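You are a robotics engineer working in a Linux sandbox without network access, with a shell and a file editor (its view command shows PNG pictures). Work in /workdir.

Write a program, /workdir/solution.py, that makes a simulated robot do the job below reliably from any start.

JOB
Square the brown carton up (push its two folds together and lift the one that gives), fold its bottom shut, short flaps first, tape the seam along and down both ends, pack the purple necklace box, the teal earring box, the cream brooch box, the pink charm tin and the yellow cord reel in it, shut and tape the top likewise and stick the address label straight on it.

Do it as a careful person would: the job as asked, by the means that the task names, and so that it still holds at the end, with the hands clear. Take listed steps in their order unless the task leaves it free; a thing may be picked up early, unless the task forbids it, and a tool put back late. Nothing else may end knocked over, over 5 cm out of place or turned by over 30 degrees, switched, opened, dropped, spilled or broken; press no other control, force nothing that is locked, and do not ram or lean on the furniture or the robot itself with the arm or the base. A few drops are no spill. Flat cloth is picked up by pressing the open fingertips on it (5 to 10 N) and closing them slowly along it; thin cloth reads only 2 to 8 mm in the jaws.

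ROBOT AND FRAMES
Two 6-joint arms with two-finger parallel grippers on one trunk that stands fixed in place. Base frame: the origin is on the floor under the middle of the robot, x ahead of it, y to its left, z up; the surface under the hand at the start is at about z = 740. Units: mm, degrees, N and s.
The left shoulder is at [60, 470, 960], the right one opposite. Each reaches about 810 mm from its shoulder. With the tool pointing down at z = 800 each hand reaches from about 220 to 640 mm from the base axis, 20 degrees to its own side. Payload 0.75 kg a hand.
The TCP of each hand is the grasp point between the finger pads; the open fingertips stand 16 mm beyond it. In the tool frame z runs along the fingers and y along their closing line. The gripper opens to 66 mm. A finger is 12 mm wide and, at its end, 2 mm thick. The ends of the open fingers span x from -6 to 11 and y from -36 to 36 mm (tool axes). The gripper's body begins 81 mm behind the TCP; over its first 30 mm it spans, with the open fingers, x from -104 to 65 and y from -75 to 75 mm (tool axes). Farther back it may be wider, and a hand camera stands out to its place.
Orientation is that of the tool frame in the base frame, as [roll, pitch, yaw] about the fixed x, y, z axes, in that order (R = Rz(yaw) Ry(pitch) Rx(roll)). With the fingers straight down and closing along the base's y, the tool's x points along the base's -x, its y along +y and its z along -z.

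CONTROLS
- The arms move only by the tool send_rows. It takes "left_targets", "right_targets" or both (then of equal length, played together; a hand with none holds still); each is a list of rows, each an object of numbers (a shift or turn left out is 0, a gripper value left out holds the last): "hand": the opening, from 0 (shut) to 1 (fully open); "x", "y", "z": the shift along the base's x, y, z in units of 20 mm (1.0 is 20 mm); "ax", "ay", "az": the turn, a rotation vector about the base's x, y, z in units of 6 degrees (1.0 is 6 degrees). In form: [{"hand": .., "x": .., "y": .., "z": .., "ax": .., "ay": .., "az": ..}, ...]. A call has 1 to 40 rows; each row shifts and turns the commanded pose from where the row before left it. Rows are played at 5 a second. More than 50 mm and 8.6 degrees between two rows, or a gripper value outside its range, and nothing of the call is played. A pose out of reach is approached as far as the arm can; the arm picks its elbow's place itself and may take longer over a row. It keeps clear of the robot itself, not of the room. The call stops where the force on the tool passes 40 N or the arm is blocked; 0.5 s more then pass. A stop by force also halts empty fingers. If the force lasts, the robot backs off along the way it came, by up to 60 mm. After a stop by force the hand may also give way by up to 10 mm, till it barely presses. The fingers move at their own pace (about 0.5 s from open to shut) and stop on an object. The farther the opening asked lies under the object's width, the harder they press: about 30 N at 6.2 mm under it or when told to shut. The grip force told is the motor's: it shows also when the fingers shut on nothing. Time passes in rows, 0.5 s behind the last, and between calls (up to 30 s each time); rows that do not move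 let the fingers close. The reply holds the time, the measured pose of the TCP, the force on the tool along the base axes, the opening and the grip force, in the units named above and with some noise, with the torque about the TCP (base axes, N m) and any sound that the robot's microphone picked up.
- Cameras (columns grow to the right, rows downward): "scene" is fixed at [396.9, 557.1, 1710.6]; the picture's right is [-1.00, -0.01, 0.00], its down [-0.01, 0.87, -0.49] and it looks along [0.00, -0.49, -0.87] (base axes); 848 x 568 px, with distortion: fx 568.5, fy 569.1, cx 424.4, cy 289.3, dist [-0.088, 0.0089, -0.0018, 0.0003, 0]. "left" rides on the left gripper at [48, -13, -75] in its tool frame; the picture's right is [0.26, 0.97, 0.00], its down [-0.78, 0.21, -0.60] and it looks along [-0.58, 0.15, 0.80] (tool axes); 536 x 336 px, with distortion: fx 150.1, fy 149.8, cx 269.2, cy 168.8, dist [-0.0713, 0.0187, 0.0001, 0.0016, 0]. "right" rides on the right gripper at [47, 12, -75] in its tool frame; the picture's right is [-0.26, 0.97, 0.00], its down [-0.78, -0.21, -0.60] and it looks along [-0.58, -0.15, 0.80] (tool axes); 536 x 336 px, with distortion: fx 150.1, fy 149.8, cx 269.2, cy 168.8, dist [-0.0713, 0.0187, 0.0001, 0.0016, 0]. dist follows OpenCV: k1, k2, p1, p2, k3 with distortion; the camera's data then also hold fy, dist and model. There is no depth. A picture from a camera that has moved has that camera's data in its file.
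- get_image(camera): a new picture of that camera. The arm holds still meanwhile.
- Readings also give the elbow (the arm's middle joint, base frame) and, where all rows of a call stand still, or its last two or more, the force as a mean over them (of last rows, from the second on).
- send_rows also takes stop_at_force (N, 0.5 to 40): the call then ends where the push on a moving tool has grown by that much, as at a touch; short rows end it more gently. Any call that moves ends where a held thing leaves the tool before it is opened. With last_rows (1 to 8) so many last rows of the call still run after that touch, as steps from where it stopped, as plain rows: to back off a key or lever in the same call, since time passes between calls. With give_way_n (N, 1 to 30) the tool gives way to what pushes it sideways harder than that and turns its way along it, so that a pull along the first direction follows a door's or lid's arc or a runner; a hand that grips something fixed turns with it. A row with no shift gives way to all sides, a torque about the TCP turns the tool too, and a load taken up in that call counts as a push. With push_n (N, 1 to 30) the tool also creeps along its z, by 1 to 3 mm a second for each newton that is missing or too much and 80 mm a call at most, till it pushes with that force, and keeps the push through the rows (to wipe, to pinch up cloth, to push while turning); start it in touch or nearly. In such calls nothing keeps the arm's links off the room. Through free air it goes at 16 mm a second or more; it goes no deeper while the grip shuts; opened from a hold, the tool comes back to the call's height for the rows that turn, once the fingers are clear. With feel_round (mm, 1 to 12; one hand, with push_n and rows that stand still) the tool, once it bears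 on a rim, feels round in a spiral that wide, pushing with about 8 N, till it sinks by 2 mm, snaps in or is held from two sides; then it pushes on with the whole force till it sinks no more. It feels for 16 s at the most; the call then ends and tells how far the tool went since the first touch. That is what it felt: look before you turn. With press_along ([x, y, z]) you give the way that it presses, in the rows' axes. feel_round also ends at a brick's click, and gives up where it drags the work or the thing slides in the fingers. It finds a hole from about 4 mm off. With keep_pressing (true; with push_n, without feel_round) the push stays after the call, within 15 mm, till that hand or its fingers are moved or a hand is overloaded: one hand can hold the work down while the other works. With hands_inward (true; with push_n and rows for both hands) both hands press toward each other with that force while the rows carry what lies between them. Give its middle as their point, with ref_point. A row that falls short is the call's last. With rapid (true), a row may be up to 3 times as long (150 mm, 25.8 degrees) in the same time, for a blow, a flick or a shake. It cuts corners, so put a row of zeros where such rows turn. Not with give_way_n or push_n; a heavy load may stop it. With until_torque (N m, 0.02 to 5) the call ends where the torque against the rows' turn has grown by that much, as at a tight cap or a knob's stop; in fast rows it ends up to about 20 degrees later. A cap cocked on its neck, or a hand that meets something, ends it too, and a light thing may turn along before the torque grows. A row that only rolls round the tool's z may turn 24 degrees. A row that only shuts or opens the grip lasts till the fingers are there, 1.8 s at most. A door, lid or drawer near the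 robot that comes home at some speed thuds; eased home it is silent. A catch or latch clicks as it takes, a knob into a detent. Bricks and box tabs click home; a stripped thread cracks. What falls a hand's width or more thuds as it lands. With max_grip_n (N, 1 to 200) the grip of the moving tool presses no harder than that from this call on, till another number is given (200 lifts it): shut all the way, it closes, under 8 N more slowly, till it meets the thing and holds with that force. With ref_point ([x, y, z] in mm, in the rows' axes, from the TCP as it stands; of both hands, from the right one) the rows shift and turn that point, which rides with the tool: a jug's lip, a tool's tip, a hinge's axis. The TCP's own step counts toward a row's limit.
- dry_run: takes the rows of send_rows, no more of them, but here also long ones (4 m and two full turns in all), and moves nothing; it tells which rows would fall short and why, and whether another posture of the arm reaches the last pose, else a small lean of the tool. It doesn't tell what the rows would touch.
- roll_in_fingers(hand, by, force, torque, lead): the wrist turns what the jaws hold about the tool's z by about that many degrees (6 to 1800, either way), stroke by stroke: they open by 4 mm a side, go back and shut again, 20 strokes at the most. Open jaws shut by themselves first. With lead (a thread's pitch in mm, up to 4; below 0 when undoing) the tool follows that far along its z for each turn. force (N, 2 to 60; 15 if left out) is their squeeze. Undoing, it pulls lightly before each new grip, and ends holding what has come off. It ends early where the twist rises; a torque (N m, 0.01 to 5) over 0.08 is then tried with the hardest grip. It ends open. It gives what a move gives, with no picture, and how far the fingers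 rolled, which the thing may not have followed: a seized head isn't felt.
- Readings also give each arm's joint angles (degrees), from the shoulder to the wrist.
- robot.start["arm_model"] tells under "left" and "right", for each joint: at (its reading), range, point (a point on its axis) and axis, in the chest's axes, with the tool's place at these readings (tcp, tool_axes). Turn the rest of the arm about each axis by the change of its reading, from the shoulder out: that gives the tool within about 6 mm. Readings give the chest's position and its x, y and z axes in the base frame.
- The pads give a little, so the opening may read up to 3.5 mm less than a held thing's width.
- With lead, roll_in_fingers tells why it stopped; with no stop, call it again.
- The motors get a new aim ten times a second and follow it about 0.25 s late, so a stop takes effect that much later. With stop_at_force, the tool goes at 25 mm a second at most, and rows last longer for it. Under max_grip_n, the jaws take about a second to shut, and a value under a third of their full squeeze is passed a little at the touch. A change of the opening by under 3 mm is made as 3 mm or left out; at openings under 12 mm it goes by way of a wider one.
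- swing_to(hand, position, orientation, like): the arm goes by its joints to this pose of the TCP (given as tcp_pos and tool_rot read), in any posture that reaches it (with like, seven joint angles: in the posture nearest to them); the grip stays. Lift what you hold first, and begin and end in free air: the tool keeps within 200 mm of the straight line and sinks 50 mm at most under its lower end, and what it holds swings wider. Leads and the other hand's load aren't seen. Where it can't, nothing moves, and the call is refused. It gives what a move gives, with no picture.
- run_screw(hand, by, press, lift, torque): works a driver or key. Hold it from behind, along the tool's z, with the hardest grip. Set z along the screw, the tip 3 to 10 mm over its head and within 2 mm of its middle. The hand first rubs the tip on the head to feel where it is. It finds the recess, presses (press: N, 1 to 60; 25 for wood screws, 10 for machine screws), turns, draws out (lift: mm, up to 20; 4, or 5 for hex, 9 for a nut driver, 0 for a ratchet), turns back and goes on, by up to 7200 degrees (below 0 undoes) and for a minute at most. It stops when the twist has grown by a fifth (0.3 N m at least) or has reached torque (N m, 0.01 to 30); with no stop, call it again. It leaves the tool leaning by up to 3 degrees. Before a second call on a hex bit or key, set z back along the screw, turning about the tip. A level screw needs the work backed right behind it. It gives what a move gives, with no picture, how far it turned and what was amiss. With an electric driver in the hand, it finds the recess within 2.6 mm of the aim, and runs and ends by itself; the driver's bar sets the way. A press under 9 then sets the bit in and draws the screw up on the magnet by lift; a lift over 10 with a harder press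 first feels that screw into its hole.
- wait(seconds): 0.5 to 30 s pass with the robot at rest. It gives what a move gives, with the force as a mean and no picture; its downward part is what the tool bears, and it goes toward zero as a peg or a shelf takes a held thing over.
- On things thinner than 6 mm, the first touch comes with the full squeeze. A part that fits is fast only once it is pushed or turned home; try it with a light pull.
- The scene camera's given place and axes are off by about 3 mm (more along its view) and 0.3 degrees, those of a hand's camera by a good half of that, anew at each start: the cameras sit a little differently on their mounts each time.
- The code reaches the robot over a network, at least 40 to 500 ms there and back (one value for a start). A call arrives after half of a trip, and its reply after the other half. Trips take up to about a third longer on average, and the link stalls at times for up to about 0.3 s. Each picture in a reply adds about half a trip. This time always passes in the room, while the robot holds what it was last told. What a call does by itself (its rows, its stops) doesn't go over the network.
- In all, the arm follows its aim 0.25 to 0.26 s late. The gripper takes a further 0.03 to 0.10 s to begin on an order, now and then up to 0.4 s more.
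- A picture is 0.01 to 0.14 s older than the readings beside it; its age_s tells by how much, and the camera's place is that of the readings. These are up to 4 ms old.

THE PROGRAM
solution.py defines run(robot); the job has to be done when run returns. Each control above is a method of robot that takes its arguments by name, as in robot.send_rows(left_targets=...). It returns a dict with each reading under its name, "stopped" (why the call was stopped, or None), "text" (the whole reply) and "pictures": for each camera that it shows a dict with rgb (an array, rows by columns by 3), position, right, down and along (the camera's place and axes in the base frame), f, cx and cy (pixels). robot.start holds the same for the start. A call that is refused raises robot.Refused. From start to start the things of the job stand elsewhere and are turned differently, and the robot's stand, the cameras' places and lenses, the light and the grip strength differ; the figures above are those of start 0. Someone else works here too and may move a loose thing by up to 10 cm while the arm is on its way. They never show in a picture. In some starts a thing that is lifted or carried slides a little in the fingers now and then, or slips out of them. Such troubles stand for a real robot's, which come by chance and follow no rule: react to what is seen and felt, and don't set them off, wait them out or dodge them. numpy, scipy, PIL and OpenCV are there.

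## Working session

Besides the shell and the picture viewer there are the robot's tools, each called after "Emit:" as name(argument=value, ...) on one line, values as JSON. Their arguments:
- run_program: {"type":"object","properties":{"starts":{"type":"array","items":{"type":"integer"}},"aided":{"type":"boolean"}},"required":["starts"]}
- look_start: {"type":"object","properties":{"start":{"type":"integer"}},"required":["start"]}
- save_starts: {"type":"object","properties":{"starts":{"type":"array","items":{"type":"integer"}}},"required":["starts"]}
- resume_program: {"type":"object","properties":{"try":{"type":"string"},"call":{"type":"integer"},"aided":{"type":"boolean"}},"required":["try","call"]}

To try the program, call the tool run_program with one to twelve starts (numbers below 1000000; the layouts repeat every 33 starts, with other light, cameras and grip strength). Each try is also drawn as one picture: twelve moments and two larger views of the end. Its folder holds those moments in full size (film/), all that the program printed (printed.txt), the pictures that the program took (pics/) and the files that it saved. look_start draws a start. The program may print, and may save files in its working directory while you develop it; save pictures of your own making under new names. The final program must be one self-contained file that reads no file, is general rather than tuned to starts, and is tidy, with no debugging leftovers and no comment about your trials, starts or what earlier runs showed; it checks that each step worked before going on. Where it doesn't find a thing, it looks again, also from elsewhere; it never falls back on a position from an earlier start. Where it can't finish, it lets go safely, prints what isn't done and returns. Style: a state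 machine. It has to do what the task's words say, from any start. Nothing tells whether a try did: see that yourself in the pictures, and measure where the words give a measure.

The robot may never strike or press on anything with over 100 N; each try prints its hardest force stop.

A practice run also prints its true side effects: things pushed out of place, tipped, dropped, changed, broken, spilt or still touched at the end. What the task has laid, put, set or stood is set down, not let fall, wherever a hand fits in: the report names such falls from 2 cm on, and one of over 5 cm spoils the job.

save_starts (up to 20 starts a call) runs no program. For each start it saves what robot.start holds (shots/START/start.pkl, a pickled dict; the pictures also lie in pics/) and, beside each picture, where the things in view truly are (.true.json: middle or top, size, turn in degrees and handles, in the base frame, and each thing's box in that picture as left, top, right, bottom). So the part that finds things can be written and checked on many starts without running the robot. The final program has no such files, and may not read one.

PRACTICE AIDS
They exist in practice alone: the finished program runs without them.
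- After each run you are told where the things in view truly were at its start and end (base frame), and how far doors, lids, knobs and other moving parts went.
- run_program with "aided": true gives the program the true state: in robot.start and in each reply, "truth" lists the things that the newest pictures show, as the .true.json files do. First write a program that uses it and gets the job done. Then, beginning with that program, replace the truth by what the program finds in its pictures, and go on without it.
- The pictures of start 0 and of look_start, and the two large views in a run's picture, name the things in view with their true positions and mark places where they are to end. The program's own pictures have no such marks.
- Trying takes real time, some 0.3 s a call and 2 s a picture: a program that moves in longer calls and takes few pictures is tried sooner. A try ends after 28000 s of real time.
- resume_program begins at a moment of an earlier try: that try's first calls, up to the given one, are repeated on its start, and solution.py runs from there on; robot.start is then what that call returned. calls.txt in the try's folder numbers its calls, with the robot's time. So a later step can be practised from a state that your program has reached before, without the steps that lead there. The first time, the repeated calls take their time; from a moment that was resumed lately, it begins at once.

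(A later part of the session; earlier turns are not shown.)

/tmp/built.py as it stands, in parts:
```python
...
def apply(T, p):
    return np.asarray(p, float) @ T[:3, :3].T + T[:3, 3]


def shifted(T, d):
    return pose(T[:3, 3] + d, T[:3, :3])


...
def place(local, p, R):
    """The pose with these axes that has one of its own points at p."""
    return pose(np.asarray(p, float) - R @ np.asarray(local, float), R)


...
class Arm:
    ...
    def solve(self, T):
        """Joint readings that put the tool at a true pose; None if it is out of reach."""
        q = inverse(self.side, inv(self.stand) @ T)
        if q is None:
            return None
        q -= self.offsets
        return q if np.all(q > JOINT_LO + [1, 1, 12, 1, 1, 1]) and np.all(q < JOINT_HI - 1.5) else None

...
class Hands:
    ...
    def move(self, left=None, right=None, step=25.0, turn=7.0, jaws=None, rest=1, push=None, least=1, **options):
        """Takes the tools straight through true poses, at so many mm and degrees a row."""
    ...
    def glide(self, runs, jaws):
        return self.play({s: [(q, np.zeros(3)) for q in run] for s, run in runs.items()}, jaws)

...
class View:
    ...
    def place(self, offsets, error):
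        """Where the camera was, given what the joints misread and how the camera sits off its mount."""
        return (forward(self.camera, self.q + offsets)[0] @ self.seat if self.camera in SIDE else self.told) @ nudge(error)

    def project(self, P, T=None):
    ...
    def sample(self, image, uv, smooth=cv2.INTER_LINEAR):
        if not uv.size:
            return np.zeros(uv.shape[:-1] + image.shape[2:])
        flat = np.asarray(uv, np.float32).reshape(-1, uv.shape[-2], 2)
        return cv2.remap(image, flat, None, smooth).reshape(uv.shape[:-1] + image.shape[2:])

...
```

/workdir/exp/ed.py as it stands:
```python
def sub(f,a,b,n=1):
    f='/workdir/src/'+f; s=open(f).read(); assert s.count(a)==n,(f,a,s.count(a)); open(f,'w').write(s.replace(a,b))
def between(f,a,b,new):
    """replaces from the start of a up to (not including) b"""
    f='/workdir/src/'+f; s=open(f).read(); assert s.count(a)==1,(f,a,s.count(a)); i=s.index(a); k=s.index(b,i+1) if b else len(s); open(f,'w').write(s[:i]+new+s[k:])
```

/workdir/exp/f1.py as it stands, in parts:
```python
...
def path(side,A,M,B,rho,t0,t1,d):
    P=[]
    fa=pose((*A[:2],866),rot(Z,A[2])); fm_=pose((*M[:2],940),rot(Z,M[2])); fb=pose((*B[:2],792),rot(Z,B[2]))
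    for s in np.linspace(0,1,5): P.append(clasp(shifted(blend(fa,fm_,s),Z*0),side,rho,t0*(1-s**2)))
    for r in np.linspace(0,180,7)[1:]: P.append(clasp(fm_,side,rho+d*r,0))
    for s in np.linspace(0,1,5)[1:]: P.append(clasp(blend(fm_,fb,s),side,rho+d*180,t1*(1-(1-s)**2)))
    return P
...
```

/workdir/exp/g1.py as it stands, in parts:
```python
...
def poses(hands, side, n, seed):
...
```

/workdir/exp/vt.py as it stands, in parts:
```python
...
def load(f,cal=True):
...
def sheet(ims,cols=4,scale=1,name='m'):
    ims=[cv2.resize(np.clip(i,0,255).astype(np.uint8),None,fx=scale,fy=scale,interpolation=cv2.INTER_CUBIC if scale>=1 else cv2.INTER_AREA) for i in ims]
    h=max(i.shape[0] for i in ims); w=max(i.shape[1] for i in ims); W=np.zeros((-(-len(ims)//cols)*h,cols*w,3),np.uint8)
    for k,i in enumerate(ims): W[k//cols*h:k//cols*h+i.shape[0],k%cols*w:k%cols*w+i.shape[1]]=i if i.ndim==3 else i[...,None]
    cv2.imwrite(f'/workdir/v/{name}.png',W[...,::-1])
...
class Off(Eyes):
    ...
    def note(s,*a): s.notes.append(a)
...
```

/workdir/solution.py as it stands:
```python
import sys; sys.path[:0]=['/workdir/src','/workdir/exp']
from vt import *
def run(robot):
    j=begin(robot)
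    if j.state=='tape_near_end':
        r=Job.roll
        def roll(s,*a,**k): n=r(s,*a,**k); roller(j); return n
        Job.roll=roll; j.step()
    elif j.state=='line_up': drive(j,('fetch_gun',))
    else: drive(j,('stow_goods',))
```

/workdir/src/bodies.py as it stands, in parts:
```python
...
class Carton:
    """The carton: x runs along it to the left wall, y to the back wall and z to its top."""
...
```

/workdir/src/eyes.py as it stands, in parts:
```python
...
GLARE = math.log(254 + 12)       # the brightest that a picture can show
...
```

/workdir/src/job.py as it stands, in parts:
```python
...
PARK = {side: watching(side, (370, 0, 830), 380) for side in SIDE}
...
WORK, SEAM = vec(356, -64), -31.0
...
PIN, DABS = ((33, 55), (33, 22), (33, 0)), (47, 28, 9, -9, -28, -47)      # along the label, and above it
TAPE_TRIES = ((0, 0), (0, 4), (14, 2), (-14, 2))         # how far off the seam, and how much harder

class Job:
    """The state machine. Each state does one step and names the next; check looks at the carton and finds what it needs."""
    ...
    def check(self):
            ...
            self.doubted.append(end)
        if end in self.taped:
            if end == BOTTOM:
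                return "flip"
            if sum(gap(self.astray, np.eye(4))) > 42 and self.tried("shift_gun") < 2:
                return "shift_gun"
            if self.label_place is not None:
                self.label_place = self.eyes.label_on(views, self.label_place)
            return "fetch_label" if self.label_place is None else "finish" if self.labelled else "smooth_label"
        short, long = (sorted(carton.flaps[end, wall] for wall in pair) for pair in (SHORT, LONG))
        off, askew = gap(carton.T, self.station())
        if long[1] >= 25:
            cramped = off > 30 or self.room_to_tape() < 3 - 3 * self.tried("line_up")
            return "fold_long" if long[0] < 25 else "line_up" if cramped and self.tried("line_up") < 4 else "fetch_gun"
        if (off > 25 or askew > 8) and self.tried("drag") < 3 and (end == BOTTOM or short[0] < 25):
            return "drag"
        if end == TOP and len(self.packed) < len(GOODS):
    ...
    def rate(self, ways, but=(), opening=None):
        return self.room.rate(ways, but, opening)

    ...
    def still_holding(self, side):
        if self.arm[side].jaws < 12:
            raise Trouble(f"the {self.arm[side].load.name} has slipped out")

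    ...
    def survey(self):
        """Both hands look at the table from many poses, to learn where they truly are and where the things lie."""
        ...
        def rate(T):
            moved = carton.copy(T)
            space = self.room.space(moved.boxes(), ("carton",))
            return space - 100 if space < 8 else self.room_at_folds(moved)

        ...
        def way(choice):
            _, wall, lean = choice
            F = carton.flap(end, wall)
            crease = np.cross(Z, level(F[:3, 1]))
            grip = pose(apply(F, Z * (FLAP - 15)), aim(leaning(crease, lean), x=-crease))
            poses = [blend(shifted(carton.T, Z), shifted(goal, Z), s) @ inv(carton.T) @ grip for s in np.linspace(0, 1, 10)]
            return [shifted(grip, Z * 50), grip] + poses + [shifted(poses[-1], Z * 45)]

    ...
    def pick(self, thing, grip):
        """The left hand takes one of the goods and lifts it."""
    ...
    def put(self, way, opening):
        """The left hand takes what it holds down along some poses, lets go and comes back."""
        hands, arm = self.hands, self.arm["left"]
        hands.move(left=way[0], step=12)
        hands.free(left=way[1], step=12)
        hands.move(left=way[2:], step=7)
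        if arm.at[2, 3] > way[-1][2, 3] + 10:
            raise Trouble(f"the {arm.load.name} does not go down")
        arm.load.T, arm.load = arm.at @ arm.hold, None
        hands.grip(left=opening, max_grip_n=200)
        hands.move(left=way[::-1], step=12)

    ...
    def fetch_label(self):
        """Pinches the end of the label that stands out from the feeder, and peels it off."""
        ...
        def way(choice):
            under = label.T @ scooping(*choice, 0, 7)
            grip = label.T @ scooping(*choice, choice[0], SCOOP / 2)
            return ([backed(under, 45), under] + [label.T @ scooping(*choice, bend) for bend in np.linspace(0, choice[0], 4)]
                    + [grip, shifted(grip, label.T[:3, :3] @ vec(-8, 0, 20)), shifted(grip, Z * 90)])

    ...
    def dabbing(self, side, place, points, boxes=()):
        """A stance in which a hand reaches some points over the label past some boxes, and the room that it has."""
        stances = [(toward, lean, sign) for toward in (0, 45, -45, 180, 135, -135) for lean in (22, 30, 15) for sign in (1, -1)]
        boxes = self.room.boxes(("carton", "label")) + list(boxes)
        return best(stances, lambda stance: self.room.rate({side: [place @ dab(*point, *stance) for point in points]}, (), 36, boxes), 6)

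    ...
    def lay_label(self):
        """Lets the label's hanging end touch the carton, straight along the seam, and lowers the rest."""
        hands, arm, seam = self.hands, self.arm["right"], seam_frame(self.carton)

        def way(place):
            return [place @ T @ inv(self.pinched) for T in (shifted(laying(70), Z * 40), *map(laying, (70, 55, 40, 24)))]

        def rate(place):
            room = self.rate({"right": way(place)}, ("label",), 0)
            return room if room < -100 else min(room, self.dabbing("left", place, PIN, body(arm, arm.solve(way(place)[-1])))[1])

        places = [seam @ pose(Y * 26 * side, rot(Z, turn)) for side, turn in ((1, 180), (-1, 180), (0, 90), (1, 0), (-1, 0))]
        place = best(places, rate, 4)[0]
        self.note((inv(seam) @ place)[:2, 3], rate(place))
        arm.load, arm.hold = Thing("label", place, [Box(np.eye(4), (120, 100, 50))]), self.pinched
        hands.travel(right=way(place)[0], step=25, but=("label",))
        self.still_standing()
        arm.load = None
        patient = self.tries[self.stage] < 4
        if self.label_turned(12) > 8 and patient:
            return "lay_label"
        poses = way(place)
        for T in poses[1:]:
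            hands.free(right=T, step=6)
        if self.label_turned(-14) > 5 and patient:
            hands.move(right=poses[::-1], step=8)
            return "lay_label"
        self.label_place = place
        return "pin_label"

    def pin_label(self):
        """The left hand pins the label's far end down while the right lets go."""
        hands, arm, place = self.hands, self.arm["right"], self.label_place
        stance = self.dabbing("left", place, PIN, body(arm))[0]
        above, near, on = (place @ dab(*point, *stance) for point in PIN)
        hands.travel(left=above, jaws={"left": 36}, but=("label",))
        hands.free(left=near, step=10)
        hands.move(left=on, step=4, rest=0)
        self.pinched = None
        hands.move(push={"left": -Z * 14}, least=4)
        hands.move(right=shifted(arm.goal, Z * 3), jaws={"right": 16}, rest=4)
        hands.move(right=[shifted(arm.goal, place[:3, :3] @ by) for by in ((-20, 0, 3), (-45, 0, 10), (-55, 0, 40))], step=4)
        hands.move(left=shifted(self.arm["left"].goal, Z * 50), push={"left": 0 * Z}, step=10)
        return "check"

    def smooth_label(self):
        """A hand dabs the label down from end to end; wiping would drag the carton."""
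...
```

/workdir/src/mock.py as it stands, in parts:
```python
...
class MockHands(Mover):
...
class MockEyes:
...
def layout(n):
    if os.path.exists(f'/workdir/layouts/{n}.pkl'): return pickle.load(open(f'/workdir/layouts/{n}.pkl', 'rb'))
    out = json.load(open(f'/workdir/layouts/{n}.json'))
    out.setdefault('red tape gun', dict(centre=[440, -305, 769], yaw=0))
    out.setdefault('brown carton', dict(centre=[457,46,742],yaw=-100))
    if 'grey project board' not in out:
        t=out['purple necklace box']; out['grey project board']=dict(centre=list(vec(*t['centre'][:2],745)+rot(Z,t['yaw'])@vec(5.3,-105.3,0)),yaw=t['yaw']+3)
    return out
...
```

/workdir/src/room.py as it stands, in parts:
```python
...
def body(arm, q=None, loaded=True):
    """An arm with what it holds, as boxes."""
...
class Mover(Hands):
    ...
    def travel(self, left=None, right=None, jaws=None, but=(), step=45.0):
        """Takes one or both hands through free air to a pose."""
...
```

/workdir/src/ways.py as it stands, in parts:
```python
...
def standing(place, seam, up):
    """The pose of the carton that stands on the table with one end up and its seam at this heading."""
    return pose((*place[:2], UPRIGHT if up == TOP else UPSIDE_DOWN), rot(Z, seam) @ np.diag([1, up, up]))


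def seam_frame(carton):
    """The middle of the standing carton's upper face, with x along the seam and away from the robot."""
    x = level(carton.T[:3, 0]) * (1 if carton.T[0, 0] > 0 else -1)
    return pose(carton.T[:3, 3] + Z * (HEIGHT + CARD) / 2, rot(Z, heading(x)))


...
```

View /workdir/v/m.png

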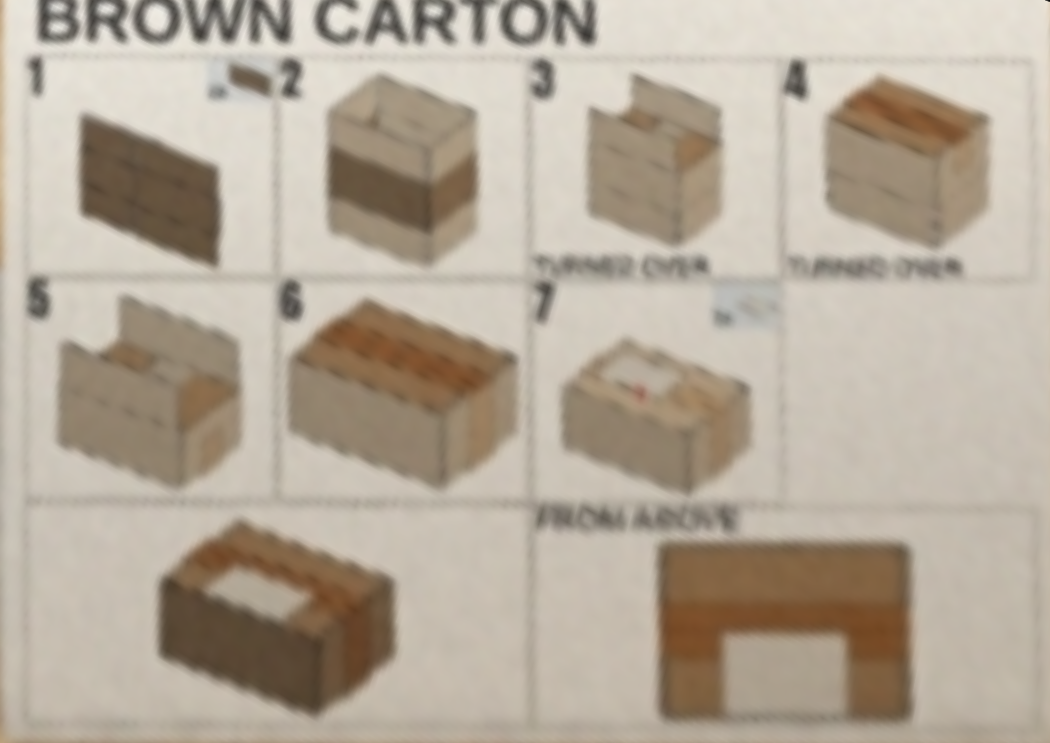

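```bash
cd /workdir/exp; cat > tops.py <<'E'
from vt import *
ims=[]
for d in sorted(sum((glob.glob(f'/workdir/runs/{r}_start*') for r in sys.argv[1:]),[])):
    fs=sorted(glob.glob(f'{d}/0*s_*.pkl')); st=[os.path.basename(f)[6:-4] for f in fs]
    if 'smooth_label' not in st: continue
    for k in (st.index('flip')-1,len(fs)-1):
        v=load(fs[k],False); S=seam_frame(v.d['things']['carton'])
        P=apply(S,np.dstack([*np.meshgrid(np.arange(-125,125,1.6),np.arange(88,-88,-1.6)),np.zeros((110,157))])); im=v.sample(v.rgb,v.project(P))
        im=np.ascontiguousarray(im*130/im.mean()); cv2.putText(im,d.split('start')[1],(2,10),0,0.35,(255,255,255)); ims.append(im)
sheet(ims,10,1)
E
python3 tops.py 104 107 108
```

```text
(no output)
```

View /workdir/v/m.png

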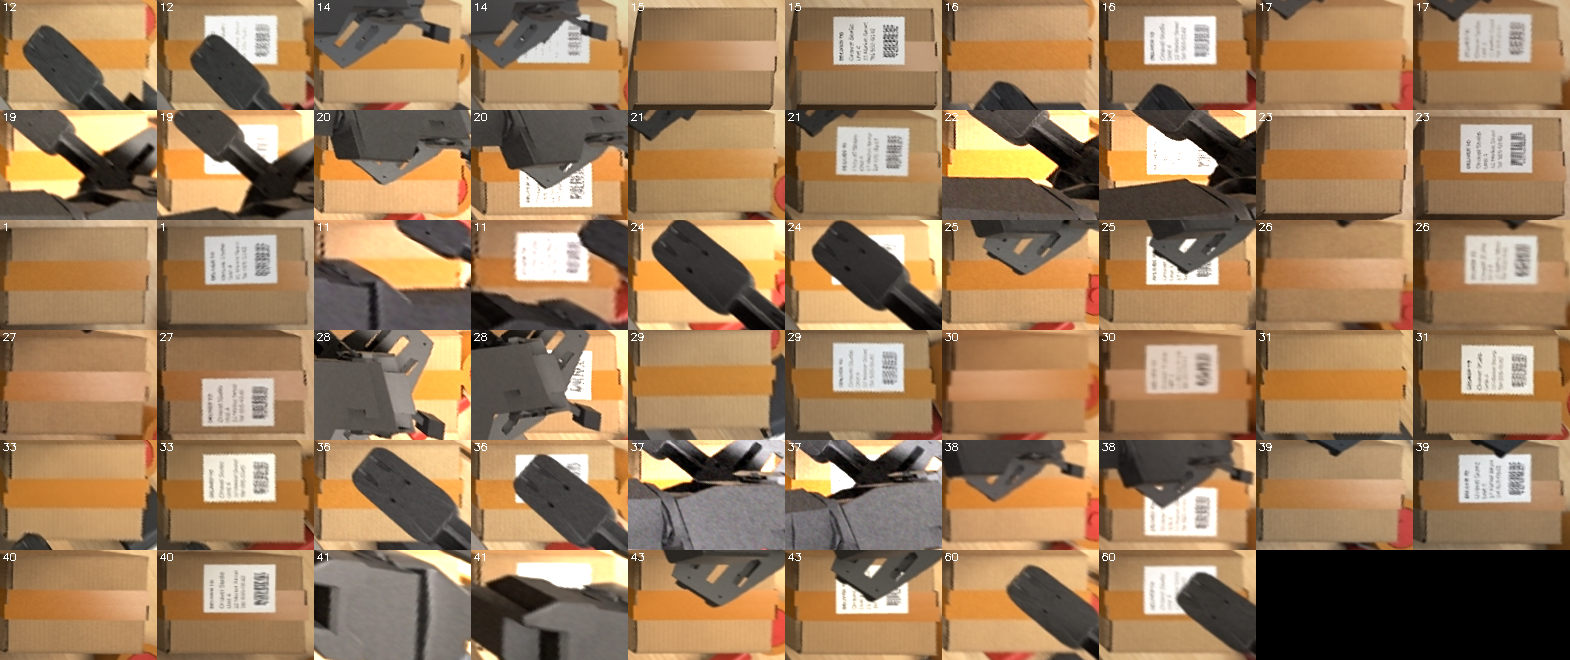

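```bash
cd /workdir; while pgrep -f mock.py >/dev/null; do sleep 5; done; cat /tmp/mock.txt; ls runs/108_start33 | grep -v "^0"; ls runs/108_start33/pics | head -5; ls runs/108_start33/pics | wc -l; df -h . | tail -1
```

```text
3 shift_gun {'gun r': -10} 
4 stow_goods {'ease l': -1} 
4 stow_goods {'ease l': -2} 
5 pin_label TROUBLE the right hand cannot reach [445. -87. 923.]
8 survey {'ease r': -1} 
10 survey {'ease r': -6} 
14 flip {'gun r': -2} 
18 flip {'gun r': -2} 
20 pin_label TROUBLE the right hand cannot reach [445. -87. 923.]
23 shift_goods {'board l': -2} 
27 fetch_gun {'ease r': -1} 
28 survey {'ease r': -5} 
30 shift_gun {'gun r': -9} 
30 flip {'gun r': -4} 
32 flip {'gun r': -4} 
calls.txt
film
film.png
layout.json
log.txt
pics
printed.txt
solution.py
things.pkl
000_left.json
000_left.png
000_right.json
000_right.png
000_scene.json
482
/dev/vda        252G   13G   70G  15% /
```

```bash
cd /workdir/src; cat > /tmp/e.py <<'E'
from ed import *
sub('job.py','''TAPE_TRIES =''','''WITHDRAWAL = (-20, 0, 3), (-45, 0, 10), (-55, 0, 40)                     # how the hand that has laid the label leaves it
TAPE_TRIES =''')
sub('job.py','''for by in ((-20, 0, 3), (-45, 0, 10), (-55, 0, 40))]''','''for by in WITHDRAWAL]''')
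sub('job.py','''            room = self.rate({"right": way(place)}, ("label",), 0)
            return room if room < -100 else min(room, self.dabbing("left", place, PIN, body(arm, arm.solve(way(place)[-1])))[1])
''','''            poses = way(place)
            room = self.rate({"right": poses + [shifted(poses[-1], place[:3, :3] @ by) for by in WITHDRAWAL]}, ("label",), 0)
            return room if room < -100 else min(room, self.dabbing("left", place, PIN, body(arm, arm.solve(poses[-1])))[1])
''')
sub('job.py','Y * 26 * side','Y * 30 * side')
sub('job.py','''        self.note((inv(seam) @ place)[:2, 3], rate(place))
''','''        self.note((inv(seam) @ place)[:2, 3], np.array([rate(place) for place in places]))
''')
E
PYTHONPATH=../exp python3 /tmp/e.py; cat > ../exp/u6.py <<'E'
from vt import *
import mock as M
for n in eval(sys.argv[1]):
    hands = M.MockHands(pickle.load(open(f'/workdir/shots/{n}/start.pkl', 'rb'))); j = Job(hands, M.MockEyes(hands, M.layout(n))); out=[]; j.note=lambda *a: out.extend(map(txt,a))
    j.things.update(M.layout(n)) if 'carton' in M.layout(n) else j.eyes.survey(0)
    j.things['carton']=Carton(standing(WORK+(2,7),SEAM-1,TOP),88,{(e,w):90 for e in (TOP,BOTTOM) for w in WALLS}); hands.travel=lambda left=None,right=None,**k: hands.glide({s:[hands.arm[s].solve(T)] for s,T in (('left',left),('right',right)) if T is not None},{})
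    hands.travel(**PARK)
    j.fetch_label(); j.lay_label(); j.pin_label(); j.smooth_label(); print(n,*out)
E
cd ../exp; python3 u6.py "range(33)"; cd ../src; NOTE=1 python3 mock.py "[4]" finish | grep -A3 -B3 stow
```

```text
0 chose 0 26.2 0.0,30.0 22.5,22.9,6.4,-1000.0,-1000.0 chose 0 15.2
1 chose 0 31.3 0.0,30.0 22.5,22.9,6.4,-1000.0,-1000.0 chose 0 15.2
2 chose 12 11.3 0.0,30.0 22.5,22.9,6.4,-1000.0,-1000.0 chose 0 15.2
3 chose 0 44.1 0.0,30.0 22.5,22.9,6.4,-1000.0,-1000.0 chose 0 15.2
4 chose 0 16.1 0.0,30.0 22.5,22.9,6.4,-1000.0,-1000.0 chose 0 15.2
5 chose 45 9.9 0.0,-30.0 -1000.0,13.1,-3.1,-7.1,-11.9 chose 0 9.9
6 chose 26 6.2 0.0,30.0 16.8,22.9,6.4,-1000.0,-1000.0 chose 0 15.2
7 chose 0 26.1 0.0,30.0 22.5,22.9,6.4,-1000.0,-1000.0 chose 0 15.2
8 chose 0 18.9 0.0,30.0 22.5,22.9,6.4,-1000.0,-1000.0 chose 0 15.2
9 chose 4 16.6 0.0,30.0 15.3,22.6,6.4,-1000.0,-4.7 chose 0 15.2
10 chose 0 15.8 0.0,30.0 22.5,22.9,6.4,-1000.0,-1000.0 chose 0 15.2
11 chose 0 33.1 0.0,30.0 22.5,22.9,6.4,-1000.0,-1000.0 chose 0 15.2
12 chose 0 38.8 0.0,30.0 22.5,22.9,6.4,-1000.0,-1000.0 chose 0 15.2
13 chose 0 10.4 0.0,30.0 22.5,22.9,6.4,-1000.0,-1000.0 chose 0 15.2
14 chose 0 18.6 0.0,30.0 22.5,22.9,6.4,-1000.0,-1000.0 chose 0 15.2
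15 chose 0 13.2 0.0,30.0 22.5,22.9,6.4,-1000.0,-1000.0 chose 0 15.2
16 chose 0 15.7 0.0,30.0 22.5,22.9,6.4,-1000.0,-1000.0 chose 0 15.2
17 chose 0 43.6 0.0,30.0 22.5,22.9,6.4,-1000.0,-1000.0 chose 0 15.2
18 chose 36 8.5 0.0,30.0 22.5,22.9,6.4,-1000.0,-1000.0 chose 0 15.2
19 chose 0 15.7 0.0,30.0 22.5,22.9,6.4,-1000.0,-1000.0 chose 0 15.2
20 chose 8 6.5 0.0,-30.0 -1000.0,13.1,-500.0,-5.8,-11.9 chose 0 9.9
21 chose 0 14.7 0.0,30.0 22.5,22.9,6.4,-1000.0,-1000.0 chose 0 15.2
22 chose 0 19.7 0.0,30.0 22.5,22.9,6.4,-1000.0,-1000.0 chose 0 15.2
23 chose 0 15.0 0.0,30.0 22.5,22.9,6.4,-1000.0,-1000.0 chose 0 15.2
24 chose 0 25.6 0.0,30.0 22.5,22.9,6.4,-1000.0,-1000.0 chose 0 15.2
25 chose 0 28.9 0.0,30.0 22.5,22.9,6.4,-1000.0,-1000.0 chose 0 15.2
26 chose 0 25.9 0.0,30.0 22.5,22.9,6.4,-1000.0,-1000.0 chose 0 15.2
27 chose 0 10.6 0.0,30.0 22.5,22.9,6.4,-1000.0,-1000.0 chose 0 15.2
28 chose 2 20.7 0.0,30.0 16.8,22.9,6.4,-1000.0,-1000.0 chose 0 15.2
29 chose 0 33.8 0.0,30.0 22.5,22.9,6.4,-1000.0,-1000.0 chose 0 15.2
30 chose 0 42.4 0.0,30.0 22.5,22.9,6.4,-1000.0,-1000.0 chose 0 15.2
31 chose 40 7.9 0.0,30.0 15.3,22.6,6.4,-1000.0,-4.7 chose 0 15.2
32 chose 0 27.2 0.0,30.0 22.5,22.9,6.4,-1000.0,-1000.0 chose 0 15.2
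      chose 52 0.4
4 stand_upright {'ease l': 0} 
      chose 7 1.8
4 stow_goods {'ease l': -1} 
      in [0]
      chose 8 2.9
      in [0]
      chose 6 5.0
4 stow_goods {'ease l': 2} 
      in [0]
      chose 36 12.0
      in [0]
      chose 36 0.9
4 stow_goods {'ease l': -2} 
      in [0]
      chose 16 6.3
      chose 2 12.4
```

```bash
cd /workdir/src; cat > /tmp/e.py <<'E'
from ed import *
sub('job.py','''        hands.move(left=way[2:], step=7)
''','''        hands.move(left=way[2:], step=7)
        self.still_holding("left")
''')
E
PYTHONPATH=../exp python3 /tmp/e.py; cd ..; cat build.py; python3 build.py; wc -l solution.py; python3 -c "import solution"
cp -r src old/src_116
```

```text
"""Joins src/*.py into one file without the development notes."""
import re, sys, ast
out = ['''"""Squares a carton up, folds and tapes its bottom, packs five things in it, shuts and tapes its top and labels it.

Lengths are in mm, angles in degrees and forces in N; a pose is a 4 x 4 matrix in the base frame.
"""
''']
for name in 'geom bodies arms room ways sight edges eyes job'.split():
    text = open(f'/workdir/src/{name}.py').read()
    lines = [l for l in text.split('\n') if not re.match(r'from \w+ import \*', l) and 'self.note(' not in l]
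    out.append('\n'.join(lines).strip('\n') + '\n\n\n')
code = ''.join(out).rstrip('\n') + '\n'
tree = ast.parse(code)
names = [n.id for n in ast.walk(tree) if isinstance(n, ast.Name) and isinstance(n.ctx, ast.Load)]
names += [n.attr for n in ast.walk(tree) if isinstance(n, ast.Attribute) and isinstance(n.ctx, ast.Load)] + [n.value for n in ast.walk(tree) if isinstance(n, ast.Constant) and isinstance(n.value, str)]
for n in ast.walk(tree):
    if isinstance(n, (ast.FunctionDef, ast.ClassDef)) and n.name not in names and n.name not in ('run', '__init__'): print('unused', n.name)
    if isinstance(n, ast.Attribute) and isinstance(n.ctx, ast.Store) and n.attr not in names: print('unused attr', n.attr)
    if isinstance(n, ast.FunctionDef):
        used = {m.id for m in ast.walk(n) if isinstance(m, ast.Name) and isinstance(m.ctx, ast.Load)}
        made = {m.id for m in ast.walk(n) if isinstance(m, ast.Name) and isinstance(m.ctx, ast.Store)} | {a.arg for a in n.args.args}
        if made - used - {'_', 'self'}: print('unused in', n.name, made - used - {'_', 'self'})
tops = [m.id for n in tree.body if isinstance(n, ast.Assign) for t in n.targets for m in ast.walk(t) if isinstance(m, ast.Name) and isinstance(m.ctx, ast.Store)] + [n.name for n in tree.body if hasattr(n, 'name')]
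print('unused', [t for t in tops if t not in names], 'twice', {t for t in tops if tops.count(t) > 1}, len(code.split('\n')), 'lines, longest', max(map(len, code.split('\n'))))
open(sys.argv[1] if len(sys.argv) > 1 else '/workdir/solution.py', 'w').write(code)
unused [] twice set() 2538 lines, longest 161
2537 solution.py
```

```bash
cd /workdir; wc -l solution.py; head -50 solution.py
```

```text
2537 solution.py
"""Squares a carton up, folds and tapes its bottom, packs five things in it, shuts and tapes its top and labels it.

Lengths are in mm, angles in degrees and forces in N; a pose is a 4 x 4 matrix in the base frame.
"""
import collections
import functools
import itertools
import math
import re
import numpy as np
import cv2
from scipy.spatial.transform import Rotation

X, Y, Z = np.eye(3)


def vec(*a):
    return np.array(a, float)


def unit(v):
    v = np.asarray(v, float)
    return v / np.linalg.norm(v)


def sind(a):
    return math.sin(math.radians(a))


def cosd(a):
    return math.cos(math.radians(a))


def wrap(a, period=360.0):
    return (a + period / 2) % period - period / 2


def heading(v):
    return math.degrees(math.atan2(v[1], v[0]))


def from_rotvec(v):
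    """Rotation matrix of a rotation vector given in degrees."""
    return cv2.Rodrigues(np.radians(np.asarray(v, float)))[0]


def to_rotvec(R):
    return np.degrees(Rotation.from_matrix(R).as_rotvec())
```

Emit:
run_program(starts=[68,70,75,78,79,80,81,82,83,84,85,98])

```text
start 68: the program ran to its end; ended at 1538 s after 757 calls; force stops 0; side effects: none; picture: runs/116_start68/film.png
truly, at the start (base frame, mm): purple necklace box middle [375.0, 452.0, 765.0], turned 1.0 degrees; brown carton inside top [423.0, 57.0, 818.0], turned -91.0 degrees; teal earring box middle [335.0, 348.0, 767.0], turned 1.0 degrees; cream brooch box middle [429.0, 355.0, 766.0], turned 1.0 degrees; pink charm tin middle [342.0, 249.0, 768.0], turned 4.0 degrees; yellow cord reel middle [436.0, 256.0, 769.0], turned 4.0 degrees; address label middle [331.0, -503.0, 815.0], turned -92.0 degrees; brown carton back bottom flap middle [375.0, -92.0, 751.0], turned to 0.0 degrees (shut 90.0, open 0.0); brown carton front bottom flap middle [379.0, 58.0, 742.0], turned to 0.0 degrees (shut 90.0, open 0.0); brown carton left bottom flap middle [384.0, 93.0, 748.0], turned to 0.0 degrees (shut 90.0, open 0.0); brown carton back wall middle [464.0, -94.0, 751.0], turned to 178.0 degrees (shut 90.0, open 0.0); grey project board middle [383.0, 347.0, 745.0], turned 4.0 degrees; brown carton left wall middle [469.0, 91.0, 748.0], turned to 2.0 degrees (shut 90.0, open 0.0); brown carton back top flap middle [553.0, -97.0, 751.0], turned to 0.0 degrees (shut 90.0, open 0.0); brown carton front top flap middle [557.0, 53.0, 742.0], turned to 0.0 degrees (shut 90.0, open 0.0); brown carton left top flap middle [554.0, 88.0, 748.0], turned to 0.0 degrees (shut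 90.0, open 0.0)
truly, at the end (base frame, mm): brown carton middle [320.0, -124.0, 792.0], turned 145.0 degrees; address label middle [381.0, -38.0, 845.0], turned 55.0 degrees; brown carton front top flap middle [342.0, -93.0, 843.0], turned to 90.2 degrees (shut 90.0, open 0.0); brown carton left top flap middle [421.0, -103.0, 837.0], turned to 92.6 degrees (shut 90.0, open 0.0); brown carton back top flap middle [380.0, -26.0, 843.0], turned to 90.4 degrees (shut 90.0, open 0.0); brown carton right top flap middle [301.0, -16.0, 836.0], turned to 94.7 degrees (shut 90.0, open 0.0); brown carton left wall middle [453.0, -123.0, 792.0], turned to 87.5 degrees (shut 90.0, open 0.0); grey project board middle [383.0, 347.0, 745.0], turned 4.0 degrees; red tape gun middle [451.0, -317.0, 769.0], turned 4.0 degrees; brown carton right wall middle [269.0, 4.0, 792.0], turned to 87.5 degrees (shut 90.0, open 0.0); brown carton back wall middle [402.0, 5.0, 792.0], turned to 92.5 degrees (shut 90.0, open 0.0); label feeder middle [357.0, -504.0, 777.0], turned -92.0 degrees
truly, parts that move: brown carton back bottom flap turns from 90 (shut) to 0 (open) degrees: 0 at the start, -0.7 to 90.5 on the way, 90.3 at the end; brown carton front bottom flap turns from 90 (shut) to 0 (open) degrees: 0 at the start, -0.6 to 90.5 on the way, 90 at the end; brown carton left bottom flap turns from 90 (shut) to 0 (open) degrees: 0 at the start, -0.1 to 160.4 on the way, 89.7 at the end; brown carton back wall turns from 90 (shut) to 0 (open) degrees: 178 at the start, 45 to 178 on the way, 92.5 at the end; brown carton left wall turns from 90 (shut) to 0 (open) degrees: 2 at the start, 2 to 135 on the way, 87.5 at the end; brown carton back top flap turns from 90 (shut) to 0 (open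) degrees: 0 at the start, -117.2 to 90.4 on the way, 90.4 at the end; brown carton front top flap turns from 90 (shut) to 0 (open) degrees: 0 at the start, -114.7 to 90.4 on the way, 90.2 at the end; brown carton left top flap turns from 90 (shut) to 0 (open) degrees: 0 at the start, 0 to 155.5 on the way, 92.6 at the end
The carton is packed, taped and labelled.

start 70: the program ran to its end; ended at 1623 s after 658 calls; force stops 0; side effects: none; picture: runs/116_start70/film.png
truly, at the start (base frame, mm): brown carton middle [480.0, -10.0, 742.0], turned -90.0 degrees; purple necklace box middle [348.0, 214.0, 765.0], turned 88.0 degrees; brown carton inside top [435.0, -10.0, 818.0], turned -90.0 degrees; teal earring box middle [449.0, 167.0, 767.0], turned 88.0 degrees; cream brooch box middle [447.0, 261.0, 766.0], turned 88.0 degrees; pink charm tin middle [549.0, 169.0, 768.0], turned 91.0 degrees; yellow cord reel middle [547.0, 263.0, 769.0], turned 91.0 degrees; address label middle [404.0, -510.0, 815.0], turned -90.0 degrees; brown carton back bottom flap middle [391.0, -160.0, 751.0], turned to 0.0 degrees (shut 90.0, open 0.0); brown carton front bottom flap middle [391.0, -10.0, 742.0], turned to 0.0 degrees (shut 90.0, open 0.0); brown carton left bottom flap middle [395.0, 25.0, 748.0], turned to 0.0 degrees (shut 90.0, open 0.0); brown carton back wall middle [480.0, -160.0, 751.0], turned to 178.0 degrees (shut 90.0, open 0.0); brown carton left wall middle [480.0, 25.0, 748.0], turned to 2.0 degrees (shut 90.0, open 0.0); grey project board middle [453.0, 215.0, 745.0], turned 91.0 degrees; brown carton back top flap middle [569.0, -160.0, 751.0], turned to 0.0 degrees (shut 90.0, open 0.0); brown carton front top flap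 middle [569.0, -10.0, 742.0], turned to 0.0 degrees (shut 90.0, open 0.0)
truly, at the end (base frame, mm): brown carton middle [274.0, -65.0, 793.0], turned 133.0 degrees; purple necklace box middle [347.0, 222.0, 765.0], turned 88.0 degrees; teal earring box middle [448.0, 176.0, 767.0], turned 88.0 degrees; cream brooch box middle [447.0, 272.0, 766.0], turned 89.0 degrees; pink charm tin middle [548.0, 177.0, 768.0], turned 91.0 degrees; yellow cord reel middle [546.0, 271.0, 769.0], turned 91.0 degrees; address label middle [404.0, -510.0, 815.0], turned -90.0 degrees; brown carton left top flap middle [401.0, -90.0, 877.0], turned to 6.2 degrees (shut 90.0, open 0.0); brown carton right top flap middle [252.0, 71.0, 878.0], turned to 0.3 degrees (shut 90.0, open 0.0); brown carton front top flap middle [301.0, -40.0, 833.0], turned to 106.3 degrees (shut 90.0, open 0.0); brown carton left wall middle [404.0, -93.0, 793.0], turned to 87.4 degrees (shut 90.0, open 0.0); brown carton back top flap middle [358.0, 21.0, 825.0], turned to 119.1 degrees (shut 90.0, open 0.0); brown carton right wall middle [252.0, 72.0, 793.0], turned to 87.4 degrees (shut 90.0, open 0.0); brown carton back wall middle [382.0, 43.0, 792.0], turned to 92.6 degrees (shut 90.0, open 0.0); grey project board middle [452.0, 225.0, 745.0], turned 91.0 degrees; brown carton left bottom flap middle [377.0, -66.0, 746.0], turned to 90.8 degrees (shut 90.0, open 0.0)
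truly, parts that move: brown carton back bottom flap turns from 90 (shut) to 0 (open) degrees: 0 at the start, 0 to 90.5 on the way, 90 at the end; brown carton front bottom flap turns from 90 (shut) to 0 (open) degrees: 0 at the start, 0 to 90.4 on the way, 89.9 at the end; brown carton left bottom flap turns from 90 (shut) to 0 (open) degrees: 0 at the start, -0.7 to 158.2 on the way, 90.8 at the end; brown carton back wall turns from 90 (shut) to 0 (open) degrees: 178 at the start, 45 to 178 on the way, 92.6 at the end; brown carton left wall turns from 90 (shut) to 0 (open) degrees: 2 at the start, 2 to 135 on the way, 87.4 at the end; brown carton back top flap turns from 90 (shut) to 0 (open) degrees: 0 at the start, -128 to 119.3 on the way, 119.1 at the end; brown carton front top flap turns from 90 (shut) to 0 (open) degrees: 0 at the start, -115.3 to 106.5 on the way, 106.3 at the end; brown carton left top flap turns from 90 (shut) to 0 (open) degrees: 0 at the start, 0 to 9.9 on the way, 6.2 at the end
square: a hand has slipped off its fold
tape_seam: the tape does not stick along the seam
Not done: packing the necklace box, packing the earring box, packing the brooch box, packing the charm tin, packing the cord reel, taping the top, sticking the label on.

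start 75: the program ran to its end; ended at 1715 s after 771 calls; force stops 0; side effects: none; picture: runs/116_start75/film.png
truly, at the start (base frame, mm): brown carton middle [417.0, 32.0, 742.0], turned -69.0 degrees; purple necklace box middle [665.0, 303.0, 765.0], turned -122.0 degrees; brown carton inside top [375.0, 17.0, 818.0], turned -69.0 degrees; teal earring box middle [600.0, 393.0, 767.0], turned -122.0 degrees; cream brooch box middle [555.0, 311.0, 766.0], turned -122.0 degrees; pink charm tin middle [512.0, 441.0, 768.0], turned -119.0 degrees; yellow cord reel middle [467.0, 359.0, 769.0], turned -119.0 degrees; address label middle [427.0, -488.0, 815.0], turned -55.0 degrees; brown carton back bottom flap middle [387.0, -139.0, 751.0], turned to 0.0 degrees (shut 90.0, open 0.0); brown carton front bottom flap middle [334.0, 1.0, 742.0], turned to 0.0 degrees (shut 90.0, open 0.0); brown carton left bottom flap middle [325.0, 35.0, 748.0], turned to 0.0 degrees (shut 90.0, open 0.0); brown carton back wall middle [470.0, -108.0, 751.0], turned to 178.0 degrees (shut 90.0, open 0.0); brown carton left wall middle [405.0, 65.0, 748.0], turned to 2.0 degrees (shut 90.0, open 0.0); grey project board middle [573.0, 354.0, 745.0], turned -119.0 degrees; brown carton back top flap middle [553.0, -77.0, 751.0], turned to 0.0 degrees (shut 90.0, open 0.0); brown carton front top flap middle [500.0, 64.0, 742.0], turned to 0.0 degrees (shut 90.0, open 0.0)
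truly, at the end (base frame, mm): brown carton middle [322.0, -120.0, 792.0], turned 147.0 degrees; address label middle [382.0, -32.0, 845.0], turned 57.0 degrees; brown carton front top flap middle [343.0, -88.0, 843.0], turned to 90.2 degrees (shut 90.0, open 0.0); brown carton left top flap middle [423.0, -95.0, 836.0], turned to 94.7 degrees (shut 90.0, open 0.0); brown carton back top flap middle [380.0, -19.0, 843.0], turned to 90.4 degrees (shut 90.0, open 0.0); brown carton right top flap middle [300.0, -12.0, 836.0], turned to 95.5 degrees (shut 90.0, open 0.0); red tape gun middle [480.0, -289.0, 769.0], turned 5.0 degrees; brown carton right wall middle [267.0, 7.0, 792.0], turned to 87.5 degrees (shut 90.0, open 0.0); brown carton back wall middle [400.0, 13.0, 792.0], turned to 92.5 degrees (shut 90.0, open 0.0); label feeder middle [449.0, -473.0, 777.0], turned -55.0 degrees
truly, parts that move: brown carton back bottom flap turns from 90 (shut) to 0 (open) degrees: 0 at the start, -1.5 to 90.5 on the way, 90.2 at the end; brown carton front bottom flap turns from 90 (shut) to 0 (open) degrees: 0 at the start, -0.9 to 90.5 on the way, 90 at the end; brown carton left bottom flap turns from 90 (shut) to 0 (open) degrees: 0 at the start, -0.5 to 160.4 on the way, 89.7 at the end; brown carton back wall turns from 90 (shut) to 0 (open) degrees: 178 at the start, 45 to 178 on the way, 92.5 at the end; brown carton left wall turns from 90 (shut) to 0 (open) degrees: 2 at the start, 2 to 135 on the way, 87.5 at the end; brown carton back top flap turns from 90 (shut) to 0 (open) degrees: 0 at the start, -114.5 to 90.5 on the way, 90.4 at the end; brown carton front top flap turns from 90 (shut) to 0 (open) degrees: 0 at the start, -114.8 to 90.4 on the way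, 90.2 at the end; brown carton left top flap turns from 90 (shut) to 0 (open) degrees: 0 at the start, 0 to 158.5 on the way, 94.7 at the end
The carton is packed, taped and labelled.

start 78: the program ran to its end; ended at 1501 s after 754 calls; force stops 0; side effects: none; picture: runs/116_start78/film.png
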